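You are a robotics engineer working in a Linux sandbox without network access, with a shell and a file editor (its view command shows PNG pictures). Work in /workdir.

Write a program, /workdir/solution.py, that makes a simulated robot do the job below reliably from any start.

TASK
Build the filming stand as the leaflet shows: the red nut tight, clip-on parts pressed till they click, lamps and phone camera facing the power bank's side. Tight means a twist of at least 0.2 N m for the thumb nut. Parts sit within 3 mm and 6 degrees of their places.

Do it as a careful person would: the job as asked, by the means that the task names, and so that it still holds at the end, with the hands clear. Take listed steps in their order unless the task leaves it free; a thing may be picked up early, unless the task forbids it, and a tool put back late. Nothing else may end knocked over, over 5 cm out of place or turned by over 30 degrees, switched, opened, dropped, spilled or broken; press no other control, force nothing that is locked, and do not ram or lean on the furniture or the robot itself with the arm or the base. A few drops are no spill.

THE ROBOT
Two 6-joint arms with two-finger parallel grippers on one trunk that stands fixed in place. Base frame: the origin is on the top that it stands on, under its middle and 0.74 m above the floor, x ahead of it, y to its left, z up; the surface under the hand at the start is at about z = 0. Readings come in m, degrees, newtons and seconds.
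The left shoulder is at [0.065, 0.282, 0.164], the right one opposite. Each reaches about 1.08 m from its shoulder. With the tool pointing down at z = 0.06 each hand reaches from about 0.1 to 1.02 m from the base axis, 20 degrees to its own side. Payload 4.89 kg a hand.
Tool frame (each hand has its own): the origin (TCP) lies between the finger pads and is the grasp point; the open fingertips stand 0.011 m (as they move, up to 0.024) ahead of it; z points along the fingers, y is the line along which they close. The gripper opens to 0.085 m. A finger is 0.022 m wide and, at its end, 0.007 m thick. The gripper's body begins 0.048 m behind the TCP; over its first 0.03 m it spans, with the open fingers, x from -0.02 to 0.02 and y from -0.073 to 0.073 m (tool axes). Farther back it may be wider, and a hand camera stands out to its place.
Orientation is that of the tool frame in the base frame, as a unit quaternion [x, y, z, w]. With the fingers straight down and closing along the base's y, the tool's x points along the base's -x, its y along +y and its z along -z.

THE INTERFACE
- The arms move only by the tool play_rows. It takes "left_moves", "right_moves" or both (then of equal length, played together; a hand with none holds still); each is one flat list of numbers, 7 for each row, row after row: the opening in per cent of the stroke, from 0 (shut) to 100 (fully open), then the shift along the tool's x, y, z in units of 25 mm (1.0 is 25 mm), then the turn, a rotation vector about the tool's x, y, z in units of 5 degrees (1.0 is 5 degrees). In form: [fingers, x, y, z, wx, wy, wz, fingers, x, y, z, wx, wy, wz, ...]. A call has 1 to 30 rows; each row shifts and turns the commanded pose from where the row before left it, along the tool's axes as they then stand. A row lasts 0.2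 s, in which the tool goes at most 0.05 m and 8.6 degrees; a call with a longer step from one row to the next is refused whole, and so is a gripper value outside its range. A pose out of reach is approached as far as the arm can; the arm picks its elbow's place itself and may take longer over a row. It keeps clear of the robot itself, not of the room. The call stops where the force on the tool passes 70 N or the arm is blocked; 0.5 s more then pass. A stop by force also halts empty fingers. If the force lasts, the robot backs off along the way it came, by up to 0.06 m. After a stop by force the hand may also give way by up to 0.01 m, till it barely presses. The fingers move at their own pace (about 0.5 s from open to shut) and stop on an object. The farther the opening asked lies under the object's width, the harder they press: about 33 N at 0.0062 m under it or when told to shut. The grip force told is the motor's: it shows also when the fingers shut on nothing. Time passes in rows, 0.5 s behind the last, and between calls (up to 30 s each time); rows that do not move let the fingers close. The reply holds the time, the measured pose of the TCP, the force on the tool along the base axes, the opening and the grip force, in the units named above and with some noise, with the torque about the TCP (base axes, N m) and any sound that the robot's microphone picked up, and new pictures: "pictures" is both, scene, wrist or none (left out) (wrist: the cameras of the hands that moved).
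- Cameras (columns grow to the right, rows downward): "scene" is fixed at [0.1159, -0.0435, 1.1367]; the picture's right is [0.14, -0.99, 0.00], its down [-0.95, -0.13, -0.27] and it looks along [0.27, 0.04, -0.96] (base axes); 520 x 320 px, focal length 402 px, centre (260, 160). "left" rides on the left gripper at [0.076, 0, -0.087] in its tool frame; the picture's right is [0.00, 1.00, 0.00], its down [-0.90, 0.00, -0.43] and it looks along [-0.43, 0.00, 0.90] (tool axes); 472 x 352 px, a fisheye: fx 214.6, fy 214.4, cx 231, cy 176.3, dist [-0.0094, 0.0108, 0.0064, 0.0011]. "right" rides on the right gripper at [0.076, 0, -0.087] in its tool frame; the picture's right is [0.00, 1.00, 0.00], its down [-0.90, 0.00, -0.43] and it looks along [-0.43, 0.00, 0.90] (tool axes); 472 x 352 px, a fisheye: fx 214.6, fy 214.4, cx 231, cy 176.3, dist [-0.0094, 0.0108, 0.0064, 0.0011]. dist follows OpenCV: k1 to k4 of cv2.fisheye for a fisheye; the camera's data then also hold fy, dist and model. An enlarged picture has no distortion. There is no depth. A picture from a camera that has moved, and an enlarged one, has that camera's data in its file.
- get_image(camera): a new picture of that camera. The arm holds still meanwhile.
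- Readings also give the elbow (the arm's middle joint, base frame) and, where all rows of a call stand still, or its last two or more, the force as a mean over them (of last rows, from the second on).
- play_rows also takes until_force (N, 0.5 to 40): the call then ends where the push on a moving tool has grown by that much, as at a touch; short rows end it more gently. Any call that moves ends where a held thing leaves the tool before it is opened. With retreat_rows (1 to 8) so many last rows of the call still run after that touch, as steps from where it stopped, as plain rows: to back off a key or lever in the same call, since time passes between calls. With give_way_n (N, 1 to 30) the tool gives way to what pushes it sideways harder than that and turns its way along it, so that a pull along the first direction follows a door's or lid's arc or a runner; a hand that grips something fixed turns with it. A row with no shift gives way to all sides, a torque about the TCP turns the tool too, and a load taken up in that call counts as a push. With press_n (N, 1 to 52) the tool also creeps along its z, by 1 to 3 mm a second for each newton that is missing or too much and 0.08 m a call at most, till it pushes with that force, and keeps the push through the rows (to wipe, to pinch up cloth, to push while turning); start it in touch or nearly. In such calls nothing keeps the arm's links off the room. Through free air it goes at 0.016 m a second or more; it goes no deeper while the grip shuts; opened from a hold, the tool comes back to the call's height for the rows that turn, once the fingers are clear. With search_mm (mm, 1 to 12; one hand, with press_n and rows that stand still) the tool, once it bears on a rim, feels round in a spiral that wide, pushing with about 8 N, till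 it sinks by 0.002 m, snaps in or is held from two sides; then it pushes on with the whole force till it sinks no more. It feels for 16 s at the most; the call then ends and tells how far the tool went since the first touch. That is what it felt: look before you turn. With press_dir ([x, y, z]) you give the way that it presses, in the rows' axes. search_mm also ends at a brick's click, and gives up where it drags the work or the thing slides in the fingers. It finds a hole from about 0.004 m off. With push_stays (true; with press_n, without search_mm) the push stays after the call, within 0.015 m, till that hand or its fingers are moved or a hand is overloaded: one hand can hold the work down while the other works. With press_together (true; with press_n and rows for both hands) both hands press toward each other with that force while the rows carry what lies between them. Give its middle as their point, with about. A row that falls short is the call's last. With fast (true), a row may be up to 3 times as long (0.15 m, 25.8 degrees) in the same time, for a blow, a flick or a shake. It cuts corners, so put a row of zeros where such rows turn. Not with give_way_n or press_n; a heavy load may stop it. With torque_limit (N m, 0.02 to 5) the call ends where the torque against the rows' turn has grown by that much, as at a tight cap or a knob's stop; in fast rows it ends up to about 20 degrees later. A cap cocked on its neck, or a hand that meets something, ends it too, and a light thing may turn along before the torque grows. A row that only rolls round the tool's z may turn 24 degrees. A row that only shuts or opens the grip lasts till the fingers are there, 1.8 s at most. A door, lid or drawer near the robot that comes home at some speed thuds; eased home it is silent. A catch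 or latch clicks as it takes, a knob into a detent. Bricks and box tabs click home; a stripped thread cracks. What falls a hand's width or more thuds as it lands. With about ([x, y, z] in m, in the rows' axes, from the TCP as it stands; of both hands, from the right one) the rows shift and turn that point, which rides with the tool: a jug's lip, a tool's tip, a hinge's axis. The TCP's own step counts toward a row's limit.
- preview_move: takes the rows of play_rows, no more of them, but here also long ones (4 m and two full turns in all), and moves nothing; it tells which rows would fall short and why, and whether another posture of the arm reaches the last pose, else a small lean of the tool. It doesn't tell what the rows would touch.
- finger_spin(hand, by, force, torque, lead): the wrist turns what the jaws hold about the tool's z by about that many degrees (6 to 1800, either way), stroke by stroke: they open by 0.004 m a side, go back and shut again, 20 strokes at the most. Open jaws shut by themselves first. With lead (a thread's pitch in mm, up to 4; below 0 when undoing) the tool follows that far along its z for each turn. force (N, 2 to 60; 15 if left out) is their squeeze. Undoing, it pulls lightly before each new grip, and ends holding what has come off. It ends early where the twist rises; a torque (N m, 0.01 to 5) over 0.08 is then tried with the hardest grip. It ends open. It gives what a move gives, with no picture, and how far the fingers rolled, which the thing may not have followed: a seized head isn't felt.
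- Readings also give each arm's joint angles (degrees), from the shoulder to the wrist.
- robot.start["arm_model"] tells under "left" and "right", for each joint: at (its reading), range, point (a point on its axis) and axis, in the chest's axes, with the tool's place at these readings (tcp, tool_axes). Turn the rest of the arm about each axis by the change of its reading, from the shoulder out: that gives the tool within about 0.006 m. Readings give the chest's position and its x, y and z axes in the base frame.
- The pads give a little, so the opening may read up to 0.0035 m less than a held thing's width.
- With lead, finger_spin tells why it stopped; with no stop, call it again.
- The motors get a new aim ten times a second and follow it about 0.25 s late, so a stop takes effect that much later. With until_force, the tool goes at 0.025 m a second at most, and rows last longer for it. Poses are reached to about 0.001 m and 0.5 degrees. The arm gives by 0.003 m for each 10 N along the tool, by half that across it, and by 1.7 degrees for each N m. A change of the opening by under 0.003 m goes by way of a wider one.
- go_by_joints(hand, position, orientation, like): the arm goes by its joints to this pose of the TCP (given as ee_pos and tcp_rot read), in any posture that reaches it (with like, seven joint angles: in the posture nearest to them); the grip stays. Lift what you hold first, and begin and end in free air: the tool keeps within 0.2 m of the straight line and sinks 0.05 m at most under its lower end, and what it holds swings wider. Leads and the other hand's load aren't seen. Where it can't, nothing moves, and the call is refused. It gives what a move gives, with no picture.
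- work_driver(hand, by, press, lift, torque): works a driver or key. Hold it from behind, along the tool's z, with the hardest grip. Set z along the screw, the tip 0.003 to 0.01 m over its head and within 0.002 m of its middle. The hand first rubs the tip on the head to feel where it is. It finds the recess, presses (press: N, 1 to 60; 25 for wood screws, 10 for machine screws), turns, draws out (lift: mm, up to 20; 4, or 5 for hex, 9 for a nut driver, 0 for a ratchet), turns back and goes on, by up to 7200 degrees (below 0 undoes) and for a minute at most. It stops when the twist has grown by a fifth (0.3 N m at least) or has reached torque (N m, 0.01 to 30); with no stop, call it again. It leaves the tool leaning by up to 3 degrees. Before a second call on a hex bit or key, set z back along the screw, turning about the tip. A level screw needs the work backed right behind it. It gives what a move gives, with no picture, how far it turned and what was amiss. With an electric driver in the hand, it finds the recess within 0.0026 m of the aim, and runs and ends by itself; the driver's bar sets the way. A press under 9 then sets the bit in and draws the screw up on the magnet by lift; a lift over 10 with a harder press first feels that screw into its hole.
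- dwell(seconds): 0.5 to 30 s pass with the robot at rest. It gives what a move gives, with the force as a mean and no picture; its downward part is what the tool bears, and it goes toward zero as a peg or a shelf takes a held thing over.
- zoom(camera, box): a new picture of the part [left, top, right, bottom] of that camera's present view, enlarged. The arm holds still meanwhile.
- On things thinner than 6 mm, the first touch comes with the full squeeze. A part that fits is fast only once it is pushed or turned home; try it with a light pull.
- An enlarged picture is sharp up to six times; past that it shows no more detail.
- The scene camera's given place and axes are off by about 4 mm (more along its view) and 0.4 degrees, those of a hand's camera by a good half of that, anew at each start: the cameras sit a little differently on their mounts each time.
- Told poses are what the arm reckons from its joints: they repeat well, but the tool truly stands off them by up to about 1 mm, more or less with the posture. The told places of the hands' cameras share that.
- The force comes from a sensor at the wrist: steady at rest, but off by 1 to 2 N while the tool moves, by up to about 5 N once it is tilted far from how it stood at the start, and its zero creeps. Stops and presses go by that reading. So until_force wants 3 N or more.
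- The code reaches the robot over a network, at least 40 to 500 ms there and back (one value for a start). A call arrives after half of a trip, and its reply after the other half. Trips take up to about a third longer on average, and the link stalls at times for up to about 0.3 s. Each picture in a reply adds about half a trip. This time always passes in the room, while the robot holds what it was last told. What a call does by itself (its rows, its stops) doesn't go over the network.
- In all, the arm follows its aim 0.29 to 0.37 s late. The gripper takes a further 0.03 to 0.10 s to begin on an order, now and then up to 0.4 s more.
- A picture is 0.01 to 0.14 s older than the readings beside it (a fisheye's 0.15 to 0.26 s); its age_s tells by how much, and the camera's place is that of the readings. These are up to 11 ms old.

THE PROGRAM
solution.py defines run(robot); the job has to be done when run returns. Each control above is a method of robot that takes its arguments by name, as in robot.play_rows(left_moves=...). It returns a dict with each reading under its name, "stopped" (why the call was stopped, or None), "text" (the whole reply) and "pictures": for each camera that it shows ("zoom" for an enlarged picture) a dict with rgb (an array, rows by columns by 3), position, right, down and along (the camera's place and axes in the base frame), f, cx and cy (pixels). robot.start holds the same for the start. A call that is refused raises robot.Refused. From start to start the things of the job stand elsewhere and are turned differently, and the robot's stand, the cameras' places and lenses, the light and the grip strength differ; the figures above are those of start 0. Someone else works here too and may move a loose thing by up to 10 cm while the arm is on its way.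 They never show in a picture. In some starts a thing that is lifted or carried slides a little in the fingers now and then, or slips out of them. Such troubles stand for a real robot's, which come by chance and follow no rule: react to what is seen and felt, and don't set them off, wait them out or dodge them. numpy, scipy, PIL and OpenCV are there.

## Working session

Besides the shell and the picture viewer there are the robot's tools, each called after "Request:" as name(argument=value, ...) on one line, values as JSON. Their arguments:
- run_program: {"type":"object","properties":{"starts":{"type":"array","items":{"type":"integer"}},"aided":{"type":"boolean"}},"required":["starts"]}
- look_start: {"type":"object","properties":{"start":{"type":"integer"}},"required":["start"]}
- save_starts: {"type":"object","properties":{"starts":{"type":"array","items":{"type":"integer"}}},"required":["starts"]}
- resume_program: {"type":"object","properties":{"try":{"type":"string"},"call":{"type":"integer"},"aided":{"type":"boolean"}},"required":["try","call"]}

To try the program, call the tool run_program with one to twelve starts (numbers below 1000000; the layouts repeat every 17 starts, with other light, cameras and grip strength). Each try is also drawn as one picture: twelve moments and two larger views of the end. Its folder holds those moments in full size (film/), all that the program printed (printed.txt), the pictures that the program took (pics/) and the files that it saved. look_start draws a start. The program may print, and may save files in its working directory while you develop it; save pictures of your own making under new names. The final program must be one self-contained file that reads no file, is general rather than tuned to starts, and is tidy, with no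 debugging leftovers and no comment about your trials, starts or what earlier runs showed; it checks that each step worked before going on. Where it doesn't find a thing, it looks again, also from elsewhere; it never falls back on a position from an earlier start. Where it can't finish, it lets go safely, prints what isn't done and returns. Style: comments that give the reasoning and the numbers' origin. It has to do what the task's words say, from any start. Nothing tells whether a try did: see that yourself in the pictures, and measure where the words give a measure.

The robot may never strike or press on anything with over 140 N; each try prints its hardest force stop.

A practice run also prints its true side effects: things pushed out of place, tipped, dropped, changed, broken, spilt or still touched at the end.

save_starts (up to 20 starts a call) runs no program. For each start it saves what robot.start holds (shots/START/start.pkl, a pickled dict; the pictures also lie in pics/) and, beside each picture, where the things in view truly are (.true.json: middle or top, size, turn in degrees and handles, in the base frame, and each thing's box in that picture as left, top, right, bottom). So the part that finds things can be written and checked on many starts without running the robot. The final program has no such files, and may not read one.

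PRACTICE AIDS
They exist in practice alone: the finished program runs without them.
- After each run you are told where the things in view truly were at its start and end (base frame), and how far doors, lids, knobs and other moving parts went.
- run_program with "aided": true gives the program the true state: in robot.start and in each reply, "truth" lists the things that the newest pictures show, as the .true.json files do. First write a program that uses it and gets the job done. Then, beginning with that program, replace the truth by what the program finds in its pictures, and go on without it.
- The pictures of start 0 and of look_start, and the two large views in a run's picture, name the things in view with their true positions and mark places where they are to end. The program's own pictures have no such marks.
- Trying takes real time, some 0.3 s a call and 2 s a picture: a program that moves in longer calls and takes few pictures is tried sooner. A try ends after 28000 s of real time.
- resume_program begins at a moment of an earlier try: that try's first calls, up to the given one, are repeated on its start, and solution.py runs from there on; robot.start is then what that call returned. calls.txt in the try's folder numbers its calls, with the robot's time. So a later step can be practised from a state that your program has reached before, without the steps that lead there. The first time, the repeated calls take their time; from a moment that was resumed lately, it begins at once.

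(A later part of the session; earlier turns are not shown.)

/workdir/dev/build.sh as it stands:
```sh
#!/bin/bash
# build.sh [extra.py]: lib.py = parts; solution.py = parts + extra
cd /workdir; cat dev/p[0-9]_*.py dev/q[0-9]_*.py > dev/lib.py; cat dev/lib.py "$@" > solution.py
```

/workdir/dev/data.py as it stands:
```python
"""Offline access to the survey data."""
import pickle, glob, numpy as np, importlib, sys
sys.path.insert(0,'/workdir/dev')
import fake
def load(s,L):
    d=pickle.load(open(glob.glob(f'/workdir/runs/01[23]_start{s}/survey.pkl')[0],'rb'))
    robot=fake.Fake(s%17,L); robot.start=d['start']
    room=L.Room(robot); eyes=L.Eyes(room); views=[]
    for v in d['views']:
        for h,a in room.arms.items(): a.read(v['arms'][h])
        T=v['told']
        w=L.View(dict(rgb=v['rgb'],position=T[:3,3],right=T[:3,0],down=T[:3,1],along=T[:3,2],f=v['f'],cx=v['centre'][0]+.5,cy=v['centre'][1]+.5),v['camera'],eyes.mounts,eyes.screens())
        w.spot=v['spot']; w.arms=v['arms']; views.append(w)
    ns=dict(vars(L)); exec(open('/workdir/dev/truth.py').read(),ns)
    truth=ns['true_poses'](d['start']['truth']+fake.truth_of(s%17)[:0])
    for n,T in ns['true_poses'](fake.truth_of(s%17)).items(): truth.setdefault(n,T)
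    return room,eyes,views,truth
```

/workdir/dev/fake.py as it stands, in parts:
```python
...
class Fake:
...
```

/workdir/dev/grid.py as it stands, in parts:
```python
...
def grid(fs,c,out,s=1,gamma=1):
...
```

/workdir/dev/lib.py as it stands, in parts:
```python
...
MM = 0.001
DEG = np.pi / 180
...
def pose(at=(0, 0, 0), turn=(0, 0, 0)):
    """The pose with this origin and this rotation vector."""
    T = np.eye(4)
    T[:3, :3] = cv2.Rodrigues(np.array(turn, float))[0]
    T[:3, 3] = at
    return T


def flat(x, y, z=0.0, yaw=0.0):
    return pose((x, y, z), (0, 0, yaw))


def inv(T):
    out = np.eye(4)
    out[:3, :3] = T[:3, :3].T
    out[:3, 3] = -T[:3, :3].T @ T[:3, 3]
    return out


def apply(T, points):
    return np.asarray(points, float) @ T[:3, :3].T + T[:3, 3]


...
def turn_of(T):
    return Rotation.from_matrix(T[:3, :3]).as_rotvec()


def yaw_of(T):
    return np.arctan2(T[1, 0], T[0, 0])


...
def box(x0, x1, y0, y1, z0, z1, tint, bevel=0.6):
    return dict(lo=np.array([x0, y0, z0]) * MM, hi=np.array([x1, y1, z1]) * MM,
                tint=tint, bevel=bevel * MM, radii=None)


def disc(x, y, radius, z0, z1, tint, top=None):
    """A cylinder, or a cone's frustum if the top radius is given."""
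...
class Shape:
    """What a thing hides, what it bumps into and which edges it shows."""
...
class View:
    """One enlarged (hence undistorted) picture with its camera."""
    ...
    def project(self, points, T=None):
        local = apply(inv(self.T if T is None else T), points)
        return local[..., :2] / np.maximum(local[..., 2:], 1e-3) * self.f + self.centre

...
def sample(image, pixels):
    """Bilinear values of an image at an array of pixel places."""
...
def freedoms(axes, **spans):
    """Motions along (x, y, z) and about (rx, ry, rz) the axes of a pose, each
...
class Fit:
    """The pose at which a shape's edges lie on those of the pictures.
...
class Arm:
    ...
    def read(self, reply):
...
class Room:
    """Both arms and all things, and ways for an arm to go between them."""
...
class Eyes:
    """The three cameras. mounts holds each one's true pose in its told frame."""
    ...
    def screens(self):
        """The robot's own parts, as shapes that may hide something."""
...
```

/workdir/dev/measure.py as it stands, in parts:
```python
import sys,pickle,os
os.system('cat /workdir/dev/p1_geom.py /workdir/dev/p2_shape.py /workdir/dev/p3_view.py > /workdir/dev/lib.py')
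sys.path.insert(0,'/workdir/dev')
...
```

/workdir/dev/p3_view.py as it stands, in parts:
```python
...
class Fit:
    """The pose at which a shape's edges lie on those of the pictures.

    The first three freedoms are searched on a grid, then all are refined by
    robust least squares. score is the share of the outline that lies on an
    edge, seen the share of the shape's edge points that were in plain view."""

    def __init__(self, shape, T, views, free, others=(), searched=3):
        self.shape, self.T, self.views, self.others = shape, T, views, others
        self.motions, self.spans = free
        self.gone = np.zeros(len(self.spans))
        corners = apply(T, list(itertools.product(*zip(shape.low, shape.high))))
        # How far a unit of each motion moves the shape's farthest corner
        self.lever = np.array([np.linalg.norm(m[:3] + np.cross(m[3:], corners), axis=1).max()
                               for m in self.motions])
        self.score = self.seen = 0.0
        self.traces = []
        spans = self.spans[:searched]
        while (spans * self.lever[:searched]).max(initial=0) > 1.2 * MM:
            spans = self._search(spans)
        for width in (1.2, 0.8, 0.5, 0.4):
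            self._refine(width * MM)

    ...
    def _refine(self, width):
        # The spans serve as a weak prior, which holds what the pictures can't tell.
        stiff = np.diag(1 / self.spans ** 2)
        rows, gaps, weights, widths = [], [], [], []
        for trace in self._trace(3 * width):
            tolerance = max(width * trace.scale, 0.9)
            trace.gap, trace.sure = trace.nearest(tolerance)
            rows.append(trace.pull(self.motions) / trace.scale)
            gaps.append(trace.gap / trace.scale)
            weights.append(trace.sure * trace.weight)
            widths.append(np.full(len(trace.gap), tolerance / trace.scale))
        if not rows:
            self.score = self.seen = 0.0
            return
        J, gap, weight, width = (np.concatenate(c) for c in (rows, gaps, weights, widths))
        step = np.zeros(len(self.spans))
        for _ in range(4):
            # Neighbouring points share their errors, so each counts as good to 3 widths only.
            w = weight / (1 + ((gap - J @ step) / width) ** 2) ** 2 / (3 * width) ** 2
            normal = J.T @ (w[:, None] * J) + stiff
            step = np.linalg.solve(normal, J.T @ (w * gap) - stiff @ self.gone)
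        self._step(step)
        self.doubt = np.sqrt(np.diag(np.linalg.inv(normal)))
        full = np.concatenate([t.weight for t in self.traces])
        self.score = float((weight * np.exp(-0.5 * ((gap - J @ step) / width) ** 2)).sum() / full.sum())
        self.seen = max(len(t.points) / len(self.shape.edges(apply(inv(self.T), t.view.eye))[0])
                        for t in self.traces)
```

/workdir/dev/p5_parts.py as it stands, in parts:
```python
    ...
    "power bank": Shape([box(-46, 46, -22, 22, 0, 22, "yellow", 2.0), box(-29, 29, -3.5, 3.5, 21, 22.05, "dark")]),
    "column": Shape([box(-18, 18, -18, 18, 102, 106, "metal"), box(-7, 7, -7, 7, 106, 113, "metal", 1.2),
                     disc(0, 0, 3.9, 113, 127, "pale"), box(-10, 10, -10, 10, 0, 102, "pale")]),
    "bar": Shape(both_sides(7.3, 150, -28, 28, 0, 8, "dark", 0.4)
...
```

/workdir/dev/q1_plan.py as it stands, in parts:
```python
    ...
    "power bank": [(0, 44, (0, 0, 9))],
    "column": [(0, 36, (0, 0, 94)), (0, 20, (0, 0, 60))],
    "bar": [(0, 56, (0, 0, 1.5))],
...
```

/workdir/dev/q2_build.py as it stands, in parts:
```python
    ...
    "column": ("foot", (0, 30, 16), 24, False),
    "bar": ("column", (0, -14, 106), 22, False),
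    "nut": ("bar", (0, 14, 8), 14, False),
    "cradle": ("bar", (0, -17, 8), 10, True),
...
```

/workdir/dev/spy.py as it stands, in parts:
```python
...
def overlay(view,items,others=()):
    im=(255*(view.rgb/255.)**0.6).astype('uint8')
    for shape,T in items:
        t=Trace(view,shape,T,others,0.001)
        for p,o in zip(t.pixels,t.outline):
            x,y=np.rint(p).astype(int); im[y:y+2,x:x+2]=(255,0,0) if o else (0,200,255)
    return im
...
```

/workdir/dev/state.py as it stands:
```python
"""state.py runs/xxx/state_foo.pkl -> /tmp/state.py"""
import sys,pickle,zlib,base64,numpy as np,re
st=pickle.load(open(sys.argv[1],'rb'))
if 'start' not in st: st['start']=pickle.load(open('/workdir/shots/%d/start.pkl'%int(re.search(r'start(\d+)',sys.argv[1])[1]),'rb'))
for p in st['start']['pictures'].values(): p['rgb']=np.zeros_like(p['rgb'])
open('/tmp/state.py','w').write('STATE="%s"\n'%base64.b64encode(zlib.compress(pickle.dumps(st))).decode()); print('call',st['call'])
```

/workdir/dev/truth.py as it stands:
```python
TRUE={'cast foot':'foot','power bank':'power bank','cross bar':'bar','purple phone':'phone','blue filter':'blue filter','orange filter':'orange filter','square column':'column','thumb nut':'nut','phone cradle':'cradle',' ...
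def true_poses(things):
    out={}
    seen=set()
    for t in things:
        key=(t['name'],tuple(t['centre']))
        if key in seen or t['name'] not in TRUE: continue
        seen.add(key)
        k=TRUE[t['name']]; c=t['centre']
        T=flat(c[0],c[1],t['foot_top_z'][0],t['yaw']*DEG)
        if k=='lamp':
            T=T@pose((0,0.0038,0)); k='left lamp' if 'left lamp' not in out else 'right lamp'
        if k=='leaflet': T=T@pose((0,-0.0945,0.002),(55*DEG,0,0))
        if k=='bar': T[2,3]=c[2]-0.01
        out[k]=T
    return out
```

View /tmp/g.png

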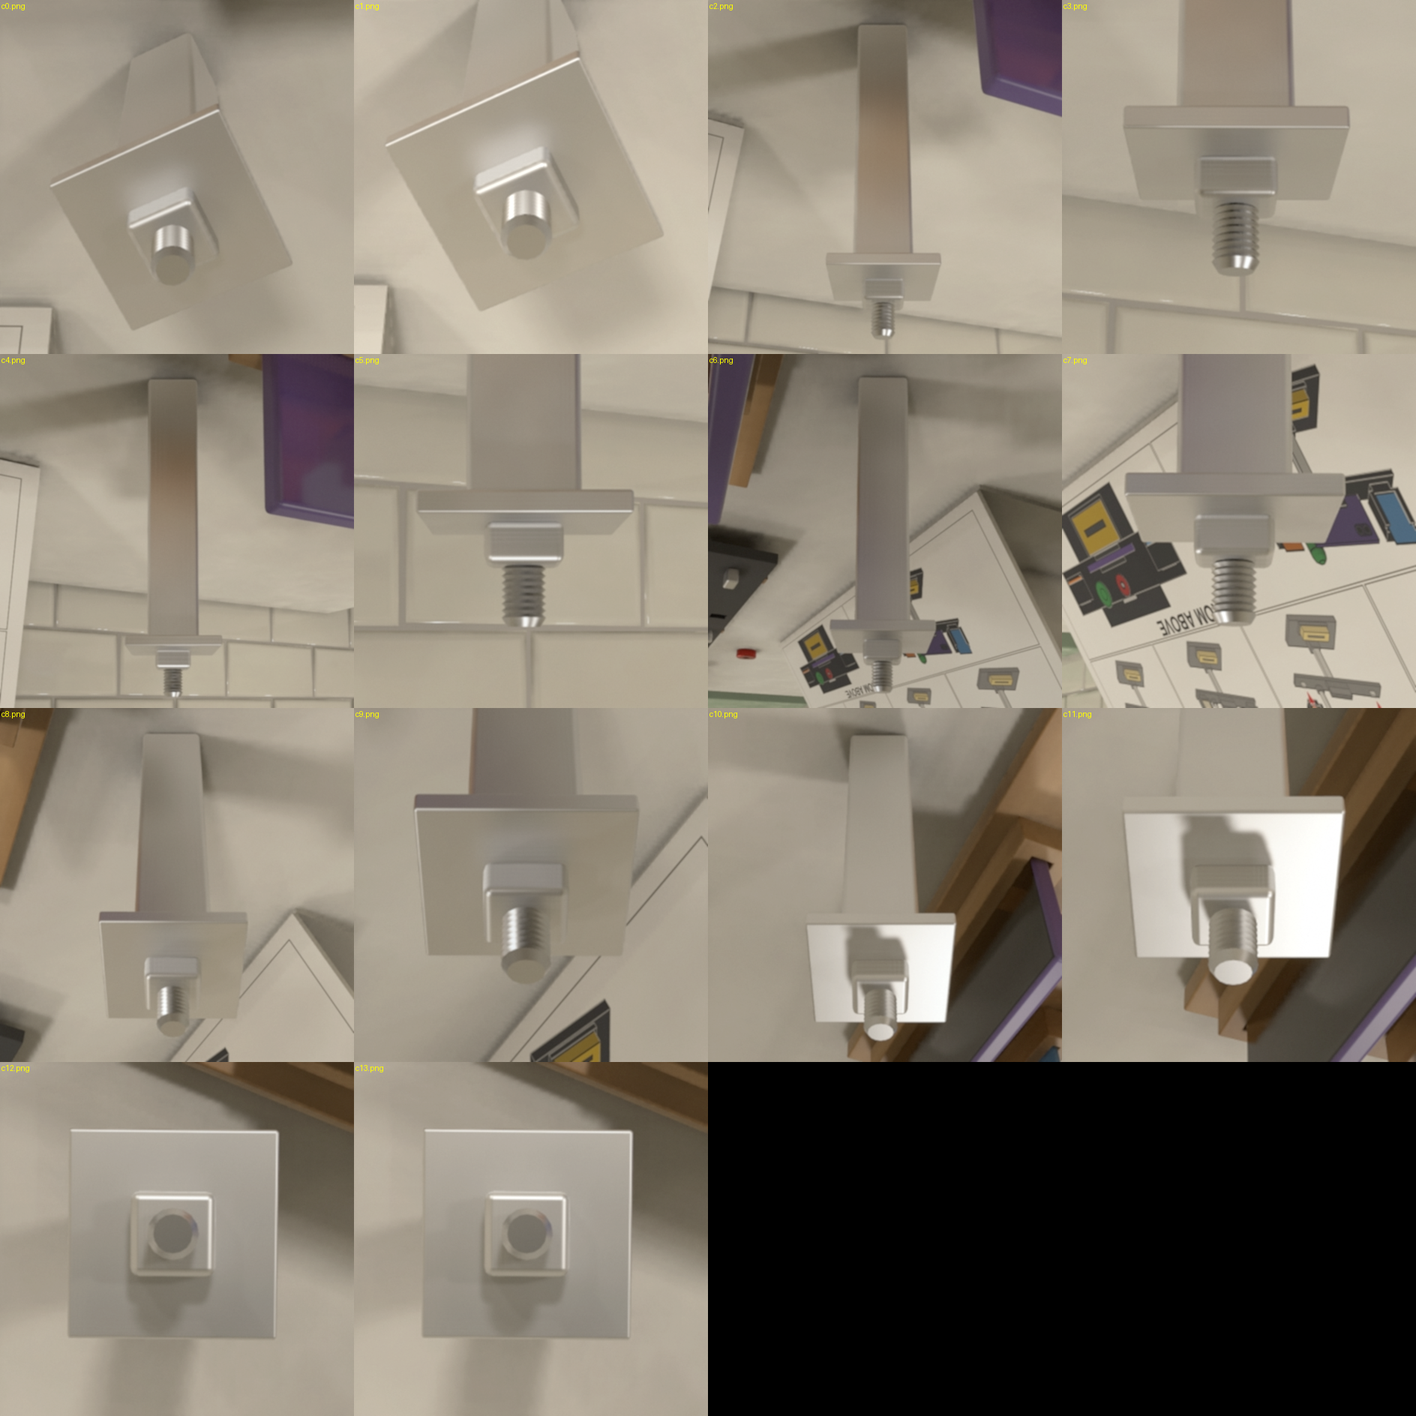

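```bash
cd /workdir && cat > dev/lv.py <<'E'
import sys,pickle; sys.path.insert(0,'/workdir/dev')
from lib import *
import lib as L, fake, dbg, grid
def view(f,screens=()):
    v=pickle.load(open(f,'rb')); T=v['told']
    w=View(dict(rgb=v['rgb'],position=T[:3,3],right=T[:3,0],down=T[:3,1],along=T[:3,2],f=v['f'],cx=v['centre'][0]+.5,cy=v['centre'][1]+.5),v['camera'],v['mounts'],screens)
    w.d=v
    if 'arms' in v:
        robot=fake.Fake(0,L); room=Room(robot); eyes=Eyes(room)
        for h,a in room.arms.items(): a.read(v['arms'][h])
        for n,T in v['things'].items(): room.things[n].T=T
        w.screens=eyes.screens(); w.room=room; w.arm=room.arms[v['camera']]; w.thing=room.things[v['name']]
    return w
def diff(A,B,axes=None):
    R=(A if axes is None else axes)[:3,:3]
    return f"{np.round(R.T@(B[:3,3]-A[:3,3])/MM,1)} {np.round(R.T@A[:3,:3]@turn_of(inv(A)@B)/DEG,1)}"
E
cat > /tmp/c.py <<'E'
from lv import *
vs=[view(f'/workdir/runs/016_start1/c{k}.pkl') for k in range(14)]
T=flat(.496,.276,0,26*DEG)
S=Shape([box(-10,10,-10,10,0,90,'pale')])
F=Fit(S,T,[vs[k] for k in (2,4,6,8,10)],freedoms(T,x=.003,y=.003,rz=.03,z=.001)); print(diff(T,F.T),F.score); T=F.T
ims=[]
for k,depth,ax in ((5,-18,0),(5,-7,0),(5,0,0),(3,-18,0),(3,-7,0),(3,0,0)):
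    u,z=np.meshgrid(np.arange(-20,20,.1),np.arange(132,98,-.1))
    P=apply(T,np.stack([u*0+depth,u,z],-1)*MM)
    im=sample(vs[k].rgb,vs[k].project(P)).copy()
    for zz in range(100,132,2):
        r=int((132-zz)*10); cv2.line(im,(0,r),(30 if zz%10 else 400,r),(255,0,0),1); cv2.putText(im,str(zz),(32,r+4),0,.35,(255,0,0))
    for uu in range(-20,20,2): cv2.line(im,((uu+20)*10,0),((uu+20)*10,12 if uu%10 else 24),(0,0,255),1)
    ims.append(im)
grid.grid(ims,3,'/tmp/g.png',1.2)
E
PYTHONPATH=dev python3 /tmp/c.py
```

```text
Traceback (most recent call last):
  File "/tmp/c.py", line 1, in <module>
    from lv import *
  File "/workdir/dev/lv.py", line 2, in <module>
    from lib import *
  File "/workdir/dev/lib.py", line 4, in <module>
    import cv2
ModuleNotFoundError: No module named 'cv2'
```

View /tmp/g.png

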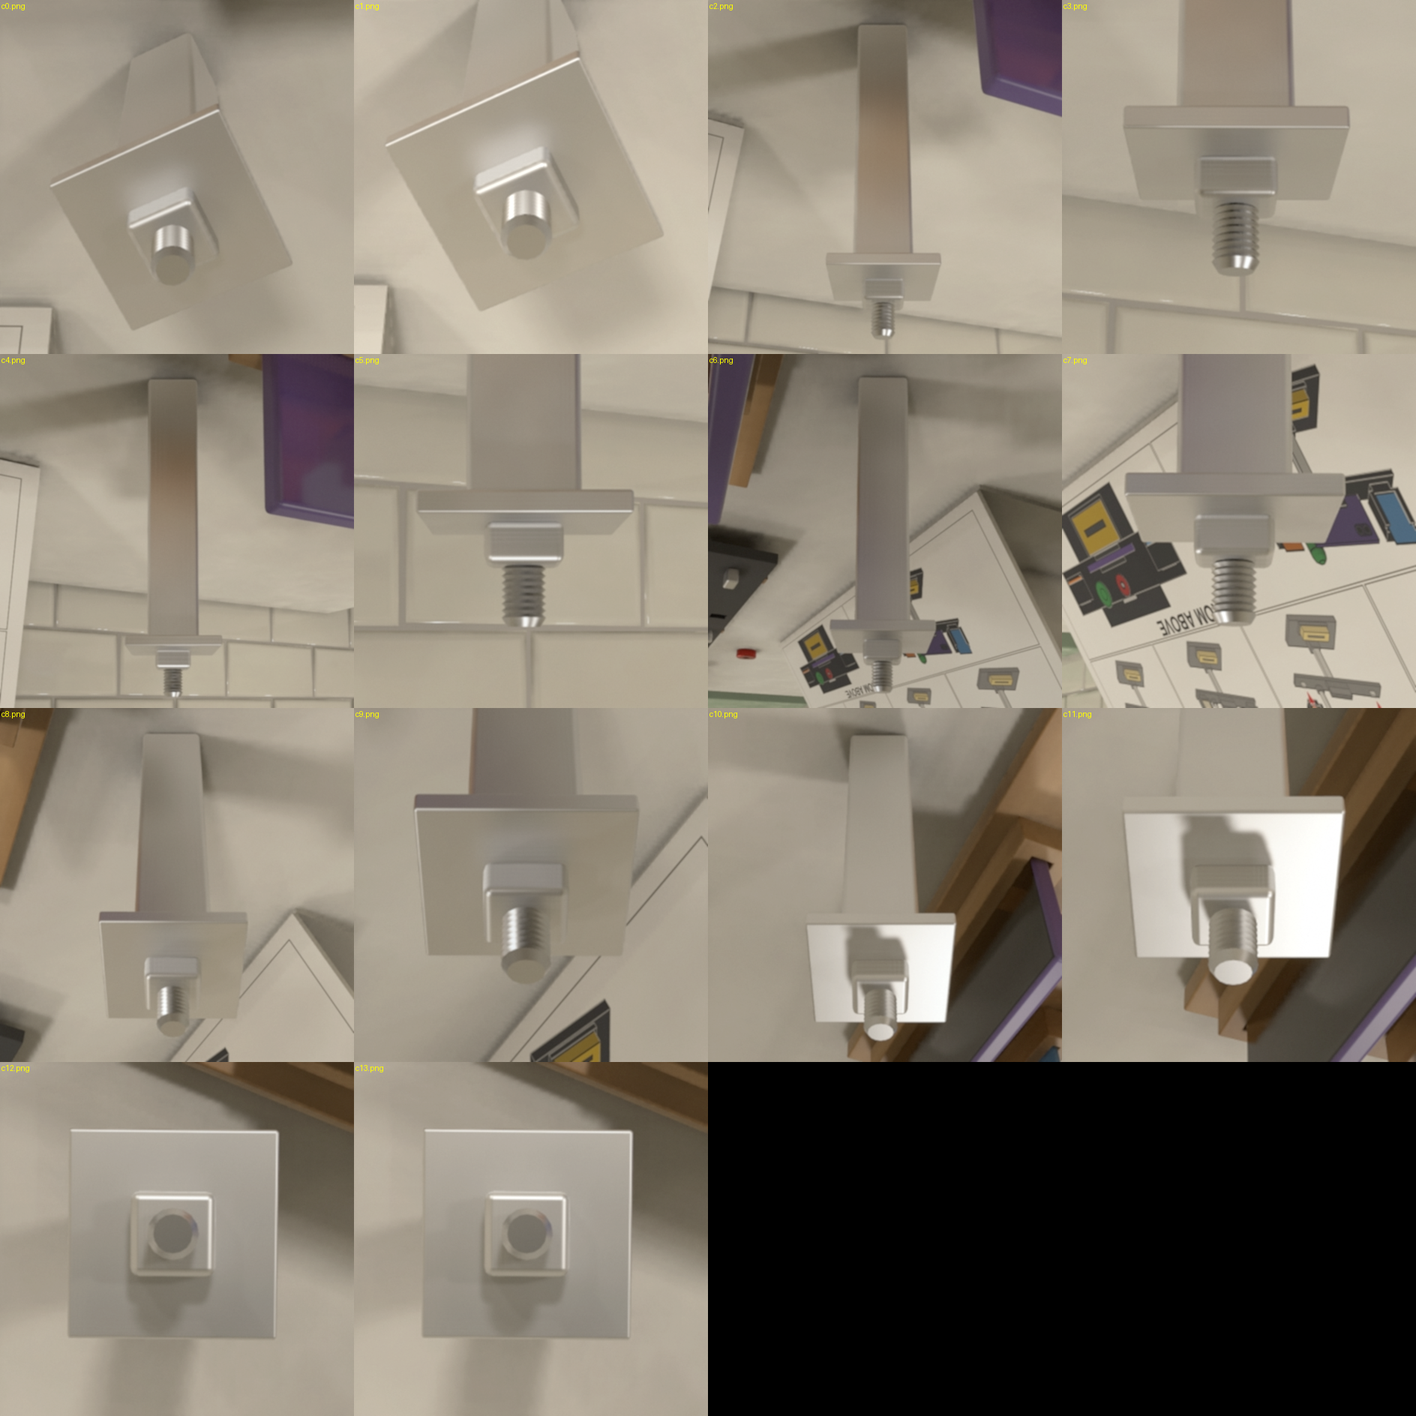

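```bash
cd /workdir && sed -i '1i import sys; sys.path.insert(0,"/workdir/dev")' /tmp/c.py && python3 /tmp/c.py
```

```text
[-0.5 -0.7  0.6] [0.  0.  0.6] 0.5967085961729144
```

View /tmp/g.png

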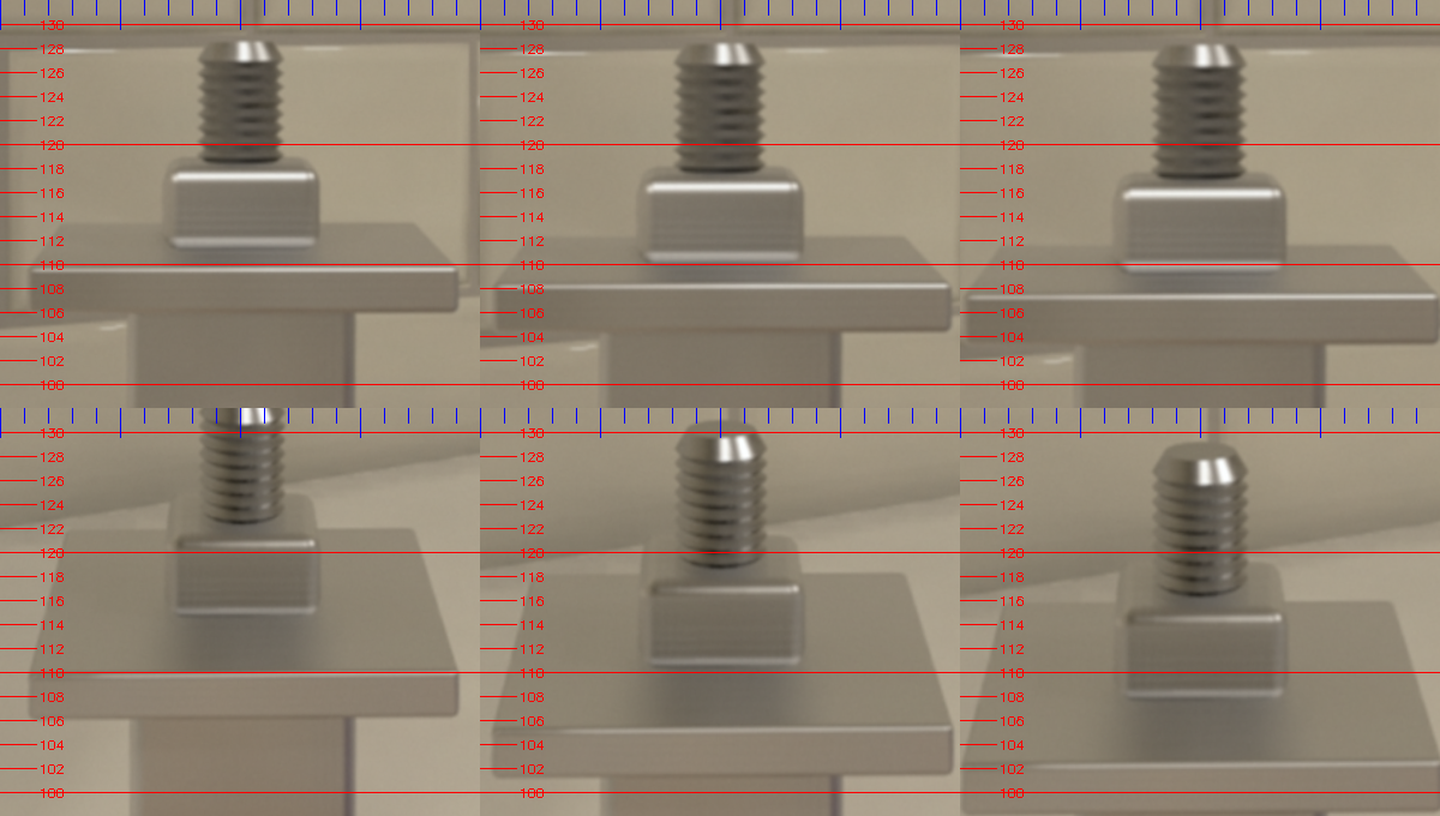

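```bash
cd /workdir/dev && python3 - <<'E'
s=open('p5_parts.py').read()
s=s.replace('''Shape([box(-18, 18, -18, 18, 102, 106, "metal"), box(-7, 7, -7, 7, 106, 113, "metal", 1.2),
                     disc(0, 0, 3.9, 113, 127, "pale"), box(-10, 10, -10, 10, 0, 102, "pale")])''','''Shape([box(-18, 18, -18, 18, 106, 110, "metal", 0.4), box(-6.9, 6.9, -6.9, 6.9, 110, 117.5, "metal", 1.2),
                     disc(0, 0, 3.8, 117.5, 126.3, "pale"), disc(0, 0, 3.8, 126.3, 128, "pale", 2.7),
                     box(-10, 10, -10, 10, 0, 106, "pale", 0.8)])''')
open('p5_parts.py','w').write(s)
s=open('p3_view.py').read()
s=s.replace('''        self.score = float((weight * np.exp(-0.5 * ((gap - J @ step) / width) ** 2)).sum() / full.sum())
''','''        on_edge = weight * np.exp(-0.5 * ((gap - J @ step) / width) ** 2)
        self.score = float(on_edge.sum() / full.sum())
        self.support = float((on_edge @ J[:, :2] ** 2 / (full @ J[:, :2] ** 2)).min())
''')
s=s.replace("self.score = self.seen = 0.0","self.score = self.support = self.seen = 0.0")
s=s.replace('''    robust least squares. score is the share of the outline that lies on an
    edge, seen the share of the shape's edge points that were in plain view."""''','''    robust least squares. score is the share of the outline that lies on an edge;
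    support the same for just those edges that fix the first or else the second
    freedom (a bar that is off lengthwise still has its long edges right); seen
    the share of the shape's edge points that were in plain view."""''')
open('p3_view.py','w').write(s)
s=open('q1_plan.py').read()
s=s.replace('(0, 36, (0, 0, 94))','(0, 36, (0, 0, 98))')
open('q1_plan.py','w').write(s)
s=open('q2_build.py').read()
s=s.replace('(0, -14, 106), 22','(0, -14, 110), 18').replace('(0, 14, 8), 14','(0, 14, 8), 10')
open('q2_build.py','w').write(s)
E
./build.sh; cat > /tmp/c.py <<'E'
import sys; sys.path.insert(0,"/workdir/dev")
from lv import *
ims=[]
v0=view('/workdir/runs/014_start1/look6.pkl'); F=Fit(v0.thing.shape,v0.d['before'],[v0],freedoms(flat(*v0.thing.centre,yaw_of(v0.thing.T)),**v0.d['spans'])); print('col',diff(v0.d['before'],F.T),F.score,F.support); ims.append(dbg.overlay(v0,[(v0.thing.shape,F.T)]))
holds={}
for k in (1,2,4,7,8):
    v=view(f'/workdir/runs/014_start1/look{k}.pkl'); th=v.thing; arm=v.arm
    hold=holds.setdefault(th.name,inv(arm.T)@v.d['before']); hold[1,3]=0
    T=arm.T@hold; axes=arm.T@pose(apply(hold,th.shape.centre))
    for spans,n in ((dict(x=.0015,z=.0015,y=.001,ry=1*DEG,rx=.5*DEG,rz=.5*DEG),3),(dict(x=.006,z=.006,ry=8*DEG,y=.001,rx=1*DEG,rz=1*DEG),4)):
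        F=Fit(th.shape,T,[v],freedoms(axes,**spans),(),n)
        print(k,th.name,diff(T,F.T,arm.T),f'{F.score:.2f} {F.support:.2f}',np.round(F.doubt*[1e3,1e3,1e3 if n==3 else 57,57 if n==3 else 1e3,57,57],2))
    ims.append(dbg.overlay(v,[(th.shape,F.T)]))
grid.grid(ims,3,'/tmp/g.png',.9)
E
python3 /tmp/c.py
```

```text
col [-0.3 -0.6  0. ] [ 0.   0.  -0.3] 0.6554822697033228 0.6272607427472497
1 power bank [-0.2  0.1  0.4] [ 0.1 -0.3 -0.1] 0.84 0.67 [0.24 0.41 0.17 0.49 0.46 0.26]
1 power bank [-0.3  0.   0.5] [ 0.2 -0.6 -0.1] 0.85 0.69 [0.25 0.46 0.59 0.18 0.78 0.3 ]
2 power bank [-0.1 -0.2 -0.2] [-0.  -0.1 -0.2] 0.94 0.91 [0.22 0.38 0.15 0.39 0.46 0.24]
2 power bank [-0.1 -0.1 -0.2] [-0.1 -0.2 -0.3] 0.95 0.91 [0.24 0.41 0.43 0.18 0.76 0.29]
4 power bank [ 0.4  0.1 -0.9] [ 0.   0.1 -0.1] 0.93 0.85 [0.23 0.38 0.17 0.42 0.46 0.26]
4 power bank [ 0.4  0.1 -1. ] [ 0.1  0.3 -0.1] 0.93 0.88 [0.24 0.41 0.44 0.19 0.76 0.29]
7 column [2.3 0.  0.3] [-0.4  0.3  0.1] 0.58 0.49 [0.49 0.71 0.26 0.33 0.29 0.43]
7 column [ 2.9  0.2 -1. ] [-0.6  0.1  0.1] 0.65 0.54 [0.49 0.8  0.33 0.29 0.31 0.62]
8 column [ 1.2  0.  -0.2] [-0.5  0.2  0.1] 0.73 0.62 [0.46 0.64 0.22 0.31 0.25 0.42]
8 column [ 1.5  0.3 -0.7] [-0.6  0.2  0.2] 0.76 0.66 [0.46 0.65 0.3  0.25 0.28 0.6 ]
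```

View /tmp/g.png

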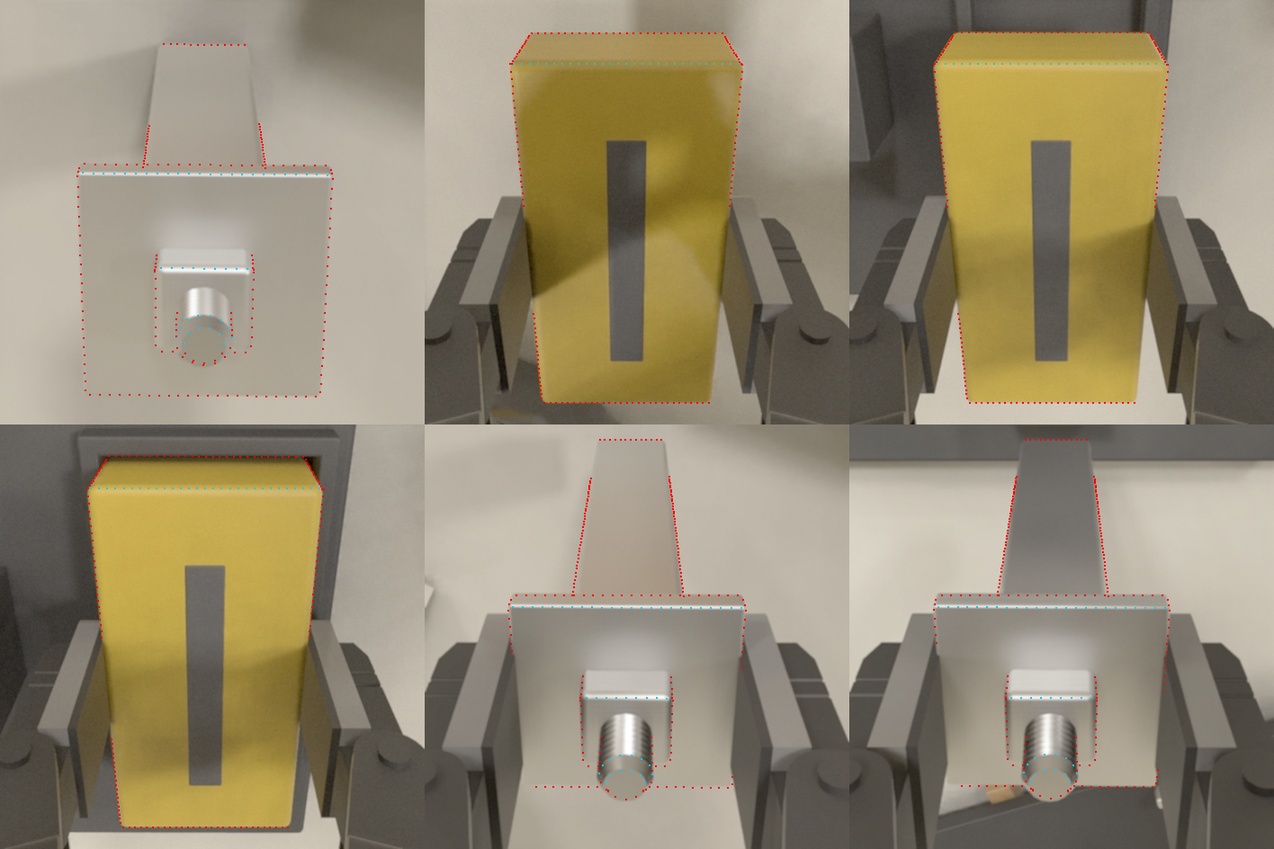

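```bash
cd /workdir/dev && cat > /tmp/c.py <<'E'
import sys; sys.path.insert(0,"/workdir/dev")
from lv import *
for k in range(10):
    v=view(f'/workdir/runs/014_start1/look{k}.pkl'); X=inv(v.arm.T)@v.told
    print(k,v.camera,np.round(X[:3,3]/MM,2),np.round(turn_of(X)/DEG,2))
print(v.d['mounts'])
E
python3 /tmp/c.py
```

```text
0 right [ 75.86   0.37 -86.73] [-19.93 -20.02  88.38]
1 right [ 75.82   0.09 -86.15] [-19.99 -20.02  88.34]
2 right [ 75.83  -0.18 -86.24] [-20.08 -20.08  88.39]
3 right [ 75.83  -0.18 -86.24] [-20.08 -20.08  88.39]
4 right [ 7.567e+01  2.000e-02 -8.656e+01] [-19.98 -20.    88.39]
5 right [ 7.617e+01 -4.000e-02 -8.685e+01] [-20.02 -20.08  88.36]
6 left [ 76.35  -0.74 -86.76] [-20.04 -19.87  88.43]
7 left [ 76.56  -1.27 -86.95] [-19.98 -19.92  88.33]
8 left [ 75.49  -1.14 -87.02] [-20.   -20.    88.43]
9 left [ 75.49  -1.14 -87.02] [-20.   -20.    88.43]
{'scene': array([[1., 0., 0., 0.],
       [0., 1., 0., 0.],
       [0., 0., 1., 0.],
       [0., 0., 0., 1.]]), 'right': array([[ 9.99998714e-01,  1.47515365e-03,  6.28756813e-04,
         5.64616110e-04],
       [-1.47306828e-03,  9.99993456e-01, -3.30430676e-03,
        -1.76295511e-03],
       [-6.33627058e-04,  3.30337631e-03,  9.99994343e-01,
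        -9.26207264e-04],
       [ 0.00000000e+00,  0.00000000e+00,  0.00000000e+00,
         1.00000000e+00]]), 'left': array([[ 9.99992556e-01,  8.80648895e-04, -3.75666076e-03,
         1.46844890e-04],
       [-8.92668801e-04,  9.99994484e-01, -3.19914933e-03,
         1.27332553e-03],
       [ 3.75382272e-03,  3.20247897e-03,  9.99987826e-01,
        -1.96662862e-03],
       [ 0.00000000e+00,  0.00000000e+00,  0.00000000e+00,
         1.00000000e+00]])}
```

```bash
cd /workdir/dev && cat > /tmp/c.py <<'E'
import sys; sys.path.insert(0,"/workdir/dev")
from lv import *
import data
np.set_printoptions(suppress=True)
for s in (18,25):
    room,eyes,views,truth=data.load(s,L)
    print({h:np.round(X[:3,3]/MM,2) for h,X in eyes.in_tool.items()})
    last=None
    for v in views:
        a=room.arms[v.camera]; a.read(v.arms[v.camera]); X=inv(a.T)@v.told
        d=X[:3,3]-eyes.in_tool[v.camera][:3,3]
        if last is None or abs(d-last).max()>1e-5: print(v.spot,v.camera,np.round(d/MM,2),'base',np.round(a.T[:3,:3]@d/MM,2),np.round(a.q/DEG))
        last=d
print(v.arms['right'])
E
python3 /tmp/c.py
```

```text
{'left': array([ 76.2 ,   0.65, -86.7 ]), 'right': array([ 75.83,   0.1 , -86.95])}
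0 left [ 0.44 -0.17  0.32] base [-0.5  -0.17 -0.2 ] [14.  0. 74. 59. 86. 14.]
0 left [ 0.44 -0.27  0.32] base [-0.5  -0.27 -0.2 ] [14.  0. 74. 59. 86. 14.]
1 right [-0.2   0.1   0.48] base [ 0.03  0.1  -0.52] [ 2.  4. 69. 54. 89.  2.]
1 right [-0.17  0.1   0.39] base [ 0.03  0.1  -0.42] [ 2.  4. 69. 54. 89.  2.]
2 left [ 0.2  -0.04  0.1 ] base [-0.2  -0.04 -0.1 ] [42. -9. 87. 78. 90. 43.]
3 right [-0.29 -0.39  0.15] base [ 0.22 -0.38 -0.24] [26. 26. 42. 48. 81. 24.]
3 right [-0.33 -0.39  0.24] base [ 0.22 -0.38 -0.34] [26. 26. 42. 48. 81. 24.]
cal left [0.35 0.05 0.2 ] base [-0.35  0.05 -0.2 ] [ 48.  -0. 114. 114.  90.  48.]
cal left [-1.1  -0.05 -0.05] base [-0.14  1.09  0.05] [ 50.  -8. 121. 113.  90. 150.]
cal left [ 0.06 -1.29 -0.3 ] base [-1.26  0.28  0.3 ] [ 56.   2. 111. 113.  90. -44.]
cal right [-0.17 -0.08  0.25] base [ 0.17 -0.08 -0.25] [ 47.  -3. 117. 114.  90.  47.]
cal right [0.11 0.24 0.27] base [-0.22 -0.16 -0.27] [ 55.  -1. 114. 114.  90. -46.]
cal right [-0.23 -0.08  0.16] base [-0.12 -0.22 -0.17] [ 48. -12. 124. 112.  90. 148.]
{'left': array([ 75.9,  -0.9, -87. ]), 'right': array([ 75.9 ,   0.17, -86.3 ])}
0 left [-0.07 -0.3   0.17] base [ 0.01 -0.3  -0.18] [-4.  6. 67. 52. 91. -3.]
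1 right [-0.15 -0.07 -0.07] base [ 0.17 -0.07  0.04] [17. -1. 75. 61. 86. 16.]
2 left [ 0.13 -0.15 -0.06] base [-0.13 -0.15  0.06] [42. -9. 87. 78. 90. 42.]
2 left [ 0.03 -0.15 -0.06] base [-0.03 -0.15  0.06] [42. -9. 87. 78. 90. 42.]
3 right [-0.12 -0.26 -0.42] base [ 0.27 -0.26  0.34] [26. 26. 42. 48. 81. 24.]
3 right [-0.03 -0.26 -0.38] base [ 0.17 -0.26  0.34] [26. 26. 42. 48. 81. 24.]
cal left [-0.08 -0.15  0.15] base [ 0.08 -0.15 -0.15] [ 33.   2. 111. 114.  90.  33.]
cal left [0.84 1.24 0.02] base [-1.08 -1.04 -0.02] [ 32.  -6. 119. 113.  90. 132.]
cal left [-1.23  0.8   0.18] base [ 0.58 -1.35 -0.18] [ 40.   3. 110. 113.  90. -60.]
cal right [-0.33 -0.62 -0.25] base [ 0.33 -0.62  0.25] [ 41.  13.  99. 112.  90.  42.]
cal right [ 0.12 -0.26 -0.08] base [ 0.27 -0.07  0.08] [ 48.  14.  98. 112.  90. -52.]
cal right [-0.18 -0.22 -0.37] base [-0.25 -0.14  0.37] [ 42.   5. 109. 114.  90. 141.]
{'right_ee_pos': [0.3428, 0.0093, 0.1897], 'right_tcp_rot': [0.764, 0.645, 0.002, -0.001], 'right_wrist_force': [0.5, 0.7, -0.5], 'right_mean force': [0.44, 0.89, -0.47], 'right_torque': [-0.09, 0.08, 0.0], 'right_opening': 0.0853, 'right_grip_force': 0.0, 'right_joint angles': [41.5, 4.8, 0.0, 108.6, 113.7, 89.9, 141.2], 'right_elbow': [0.0822, -0.3911, 0.5878], "right joints allow a turn about the tool's z of": [30.0, -310.0]}
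```

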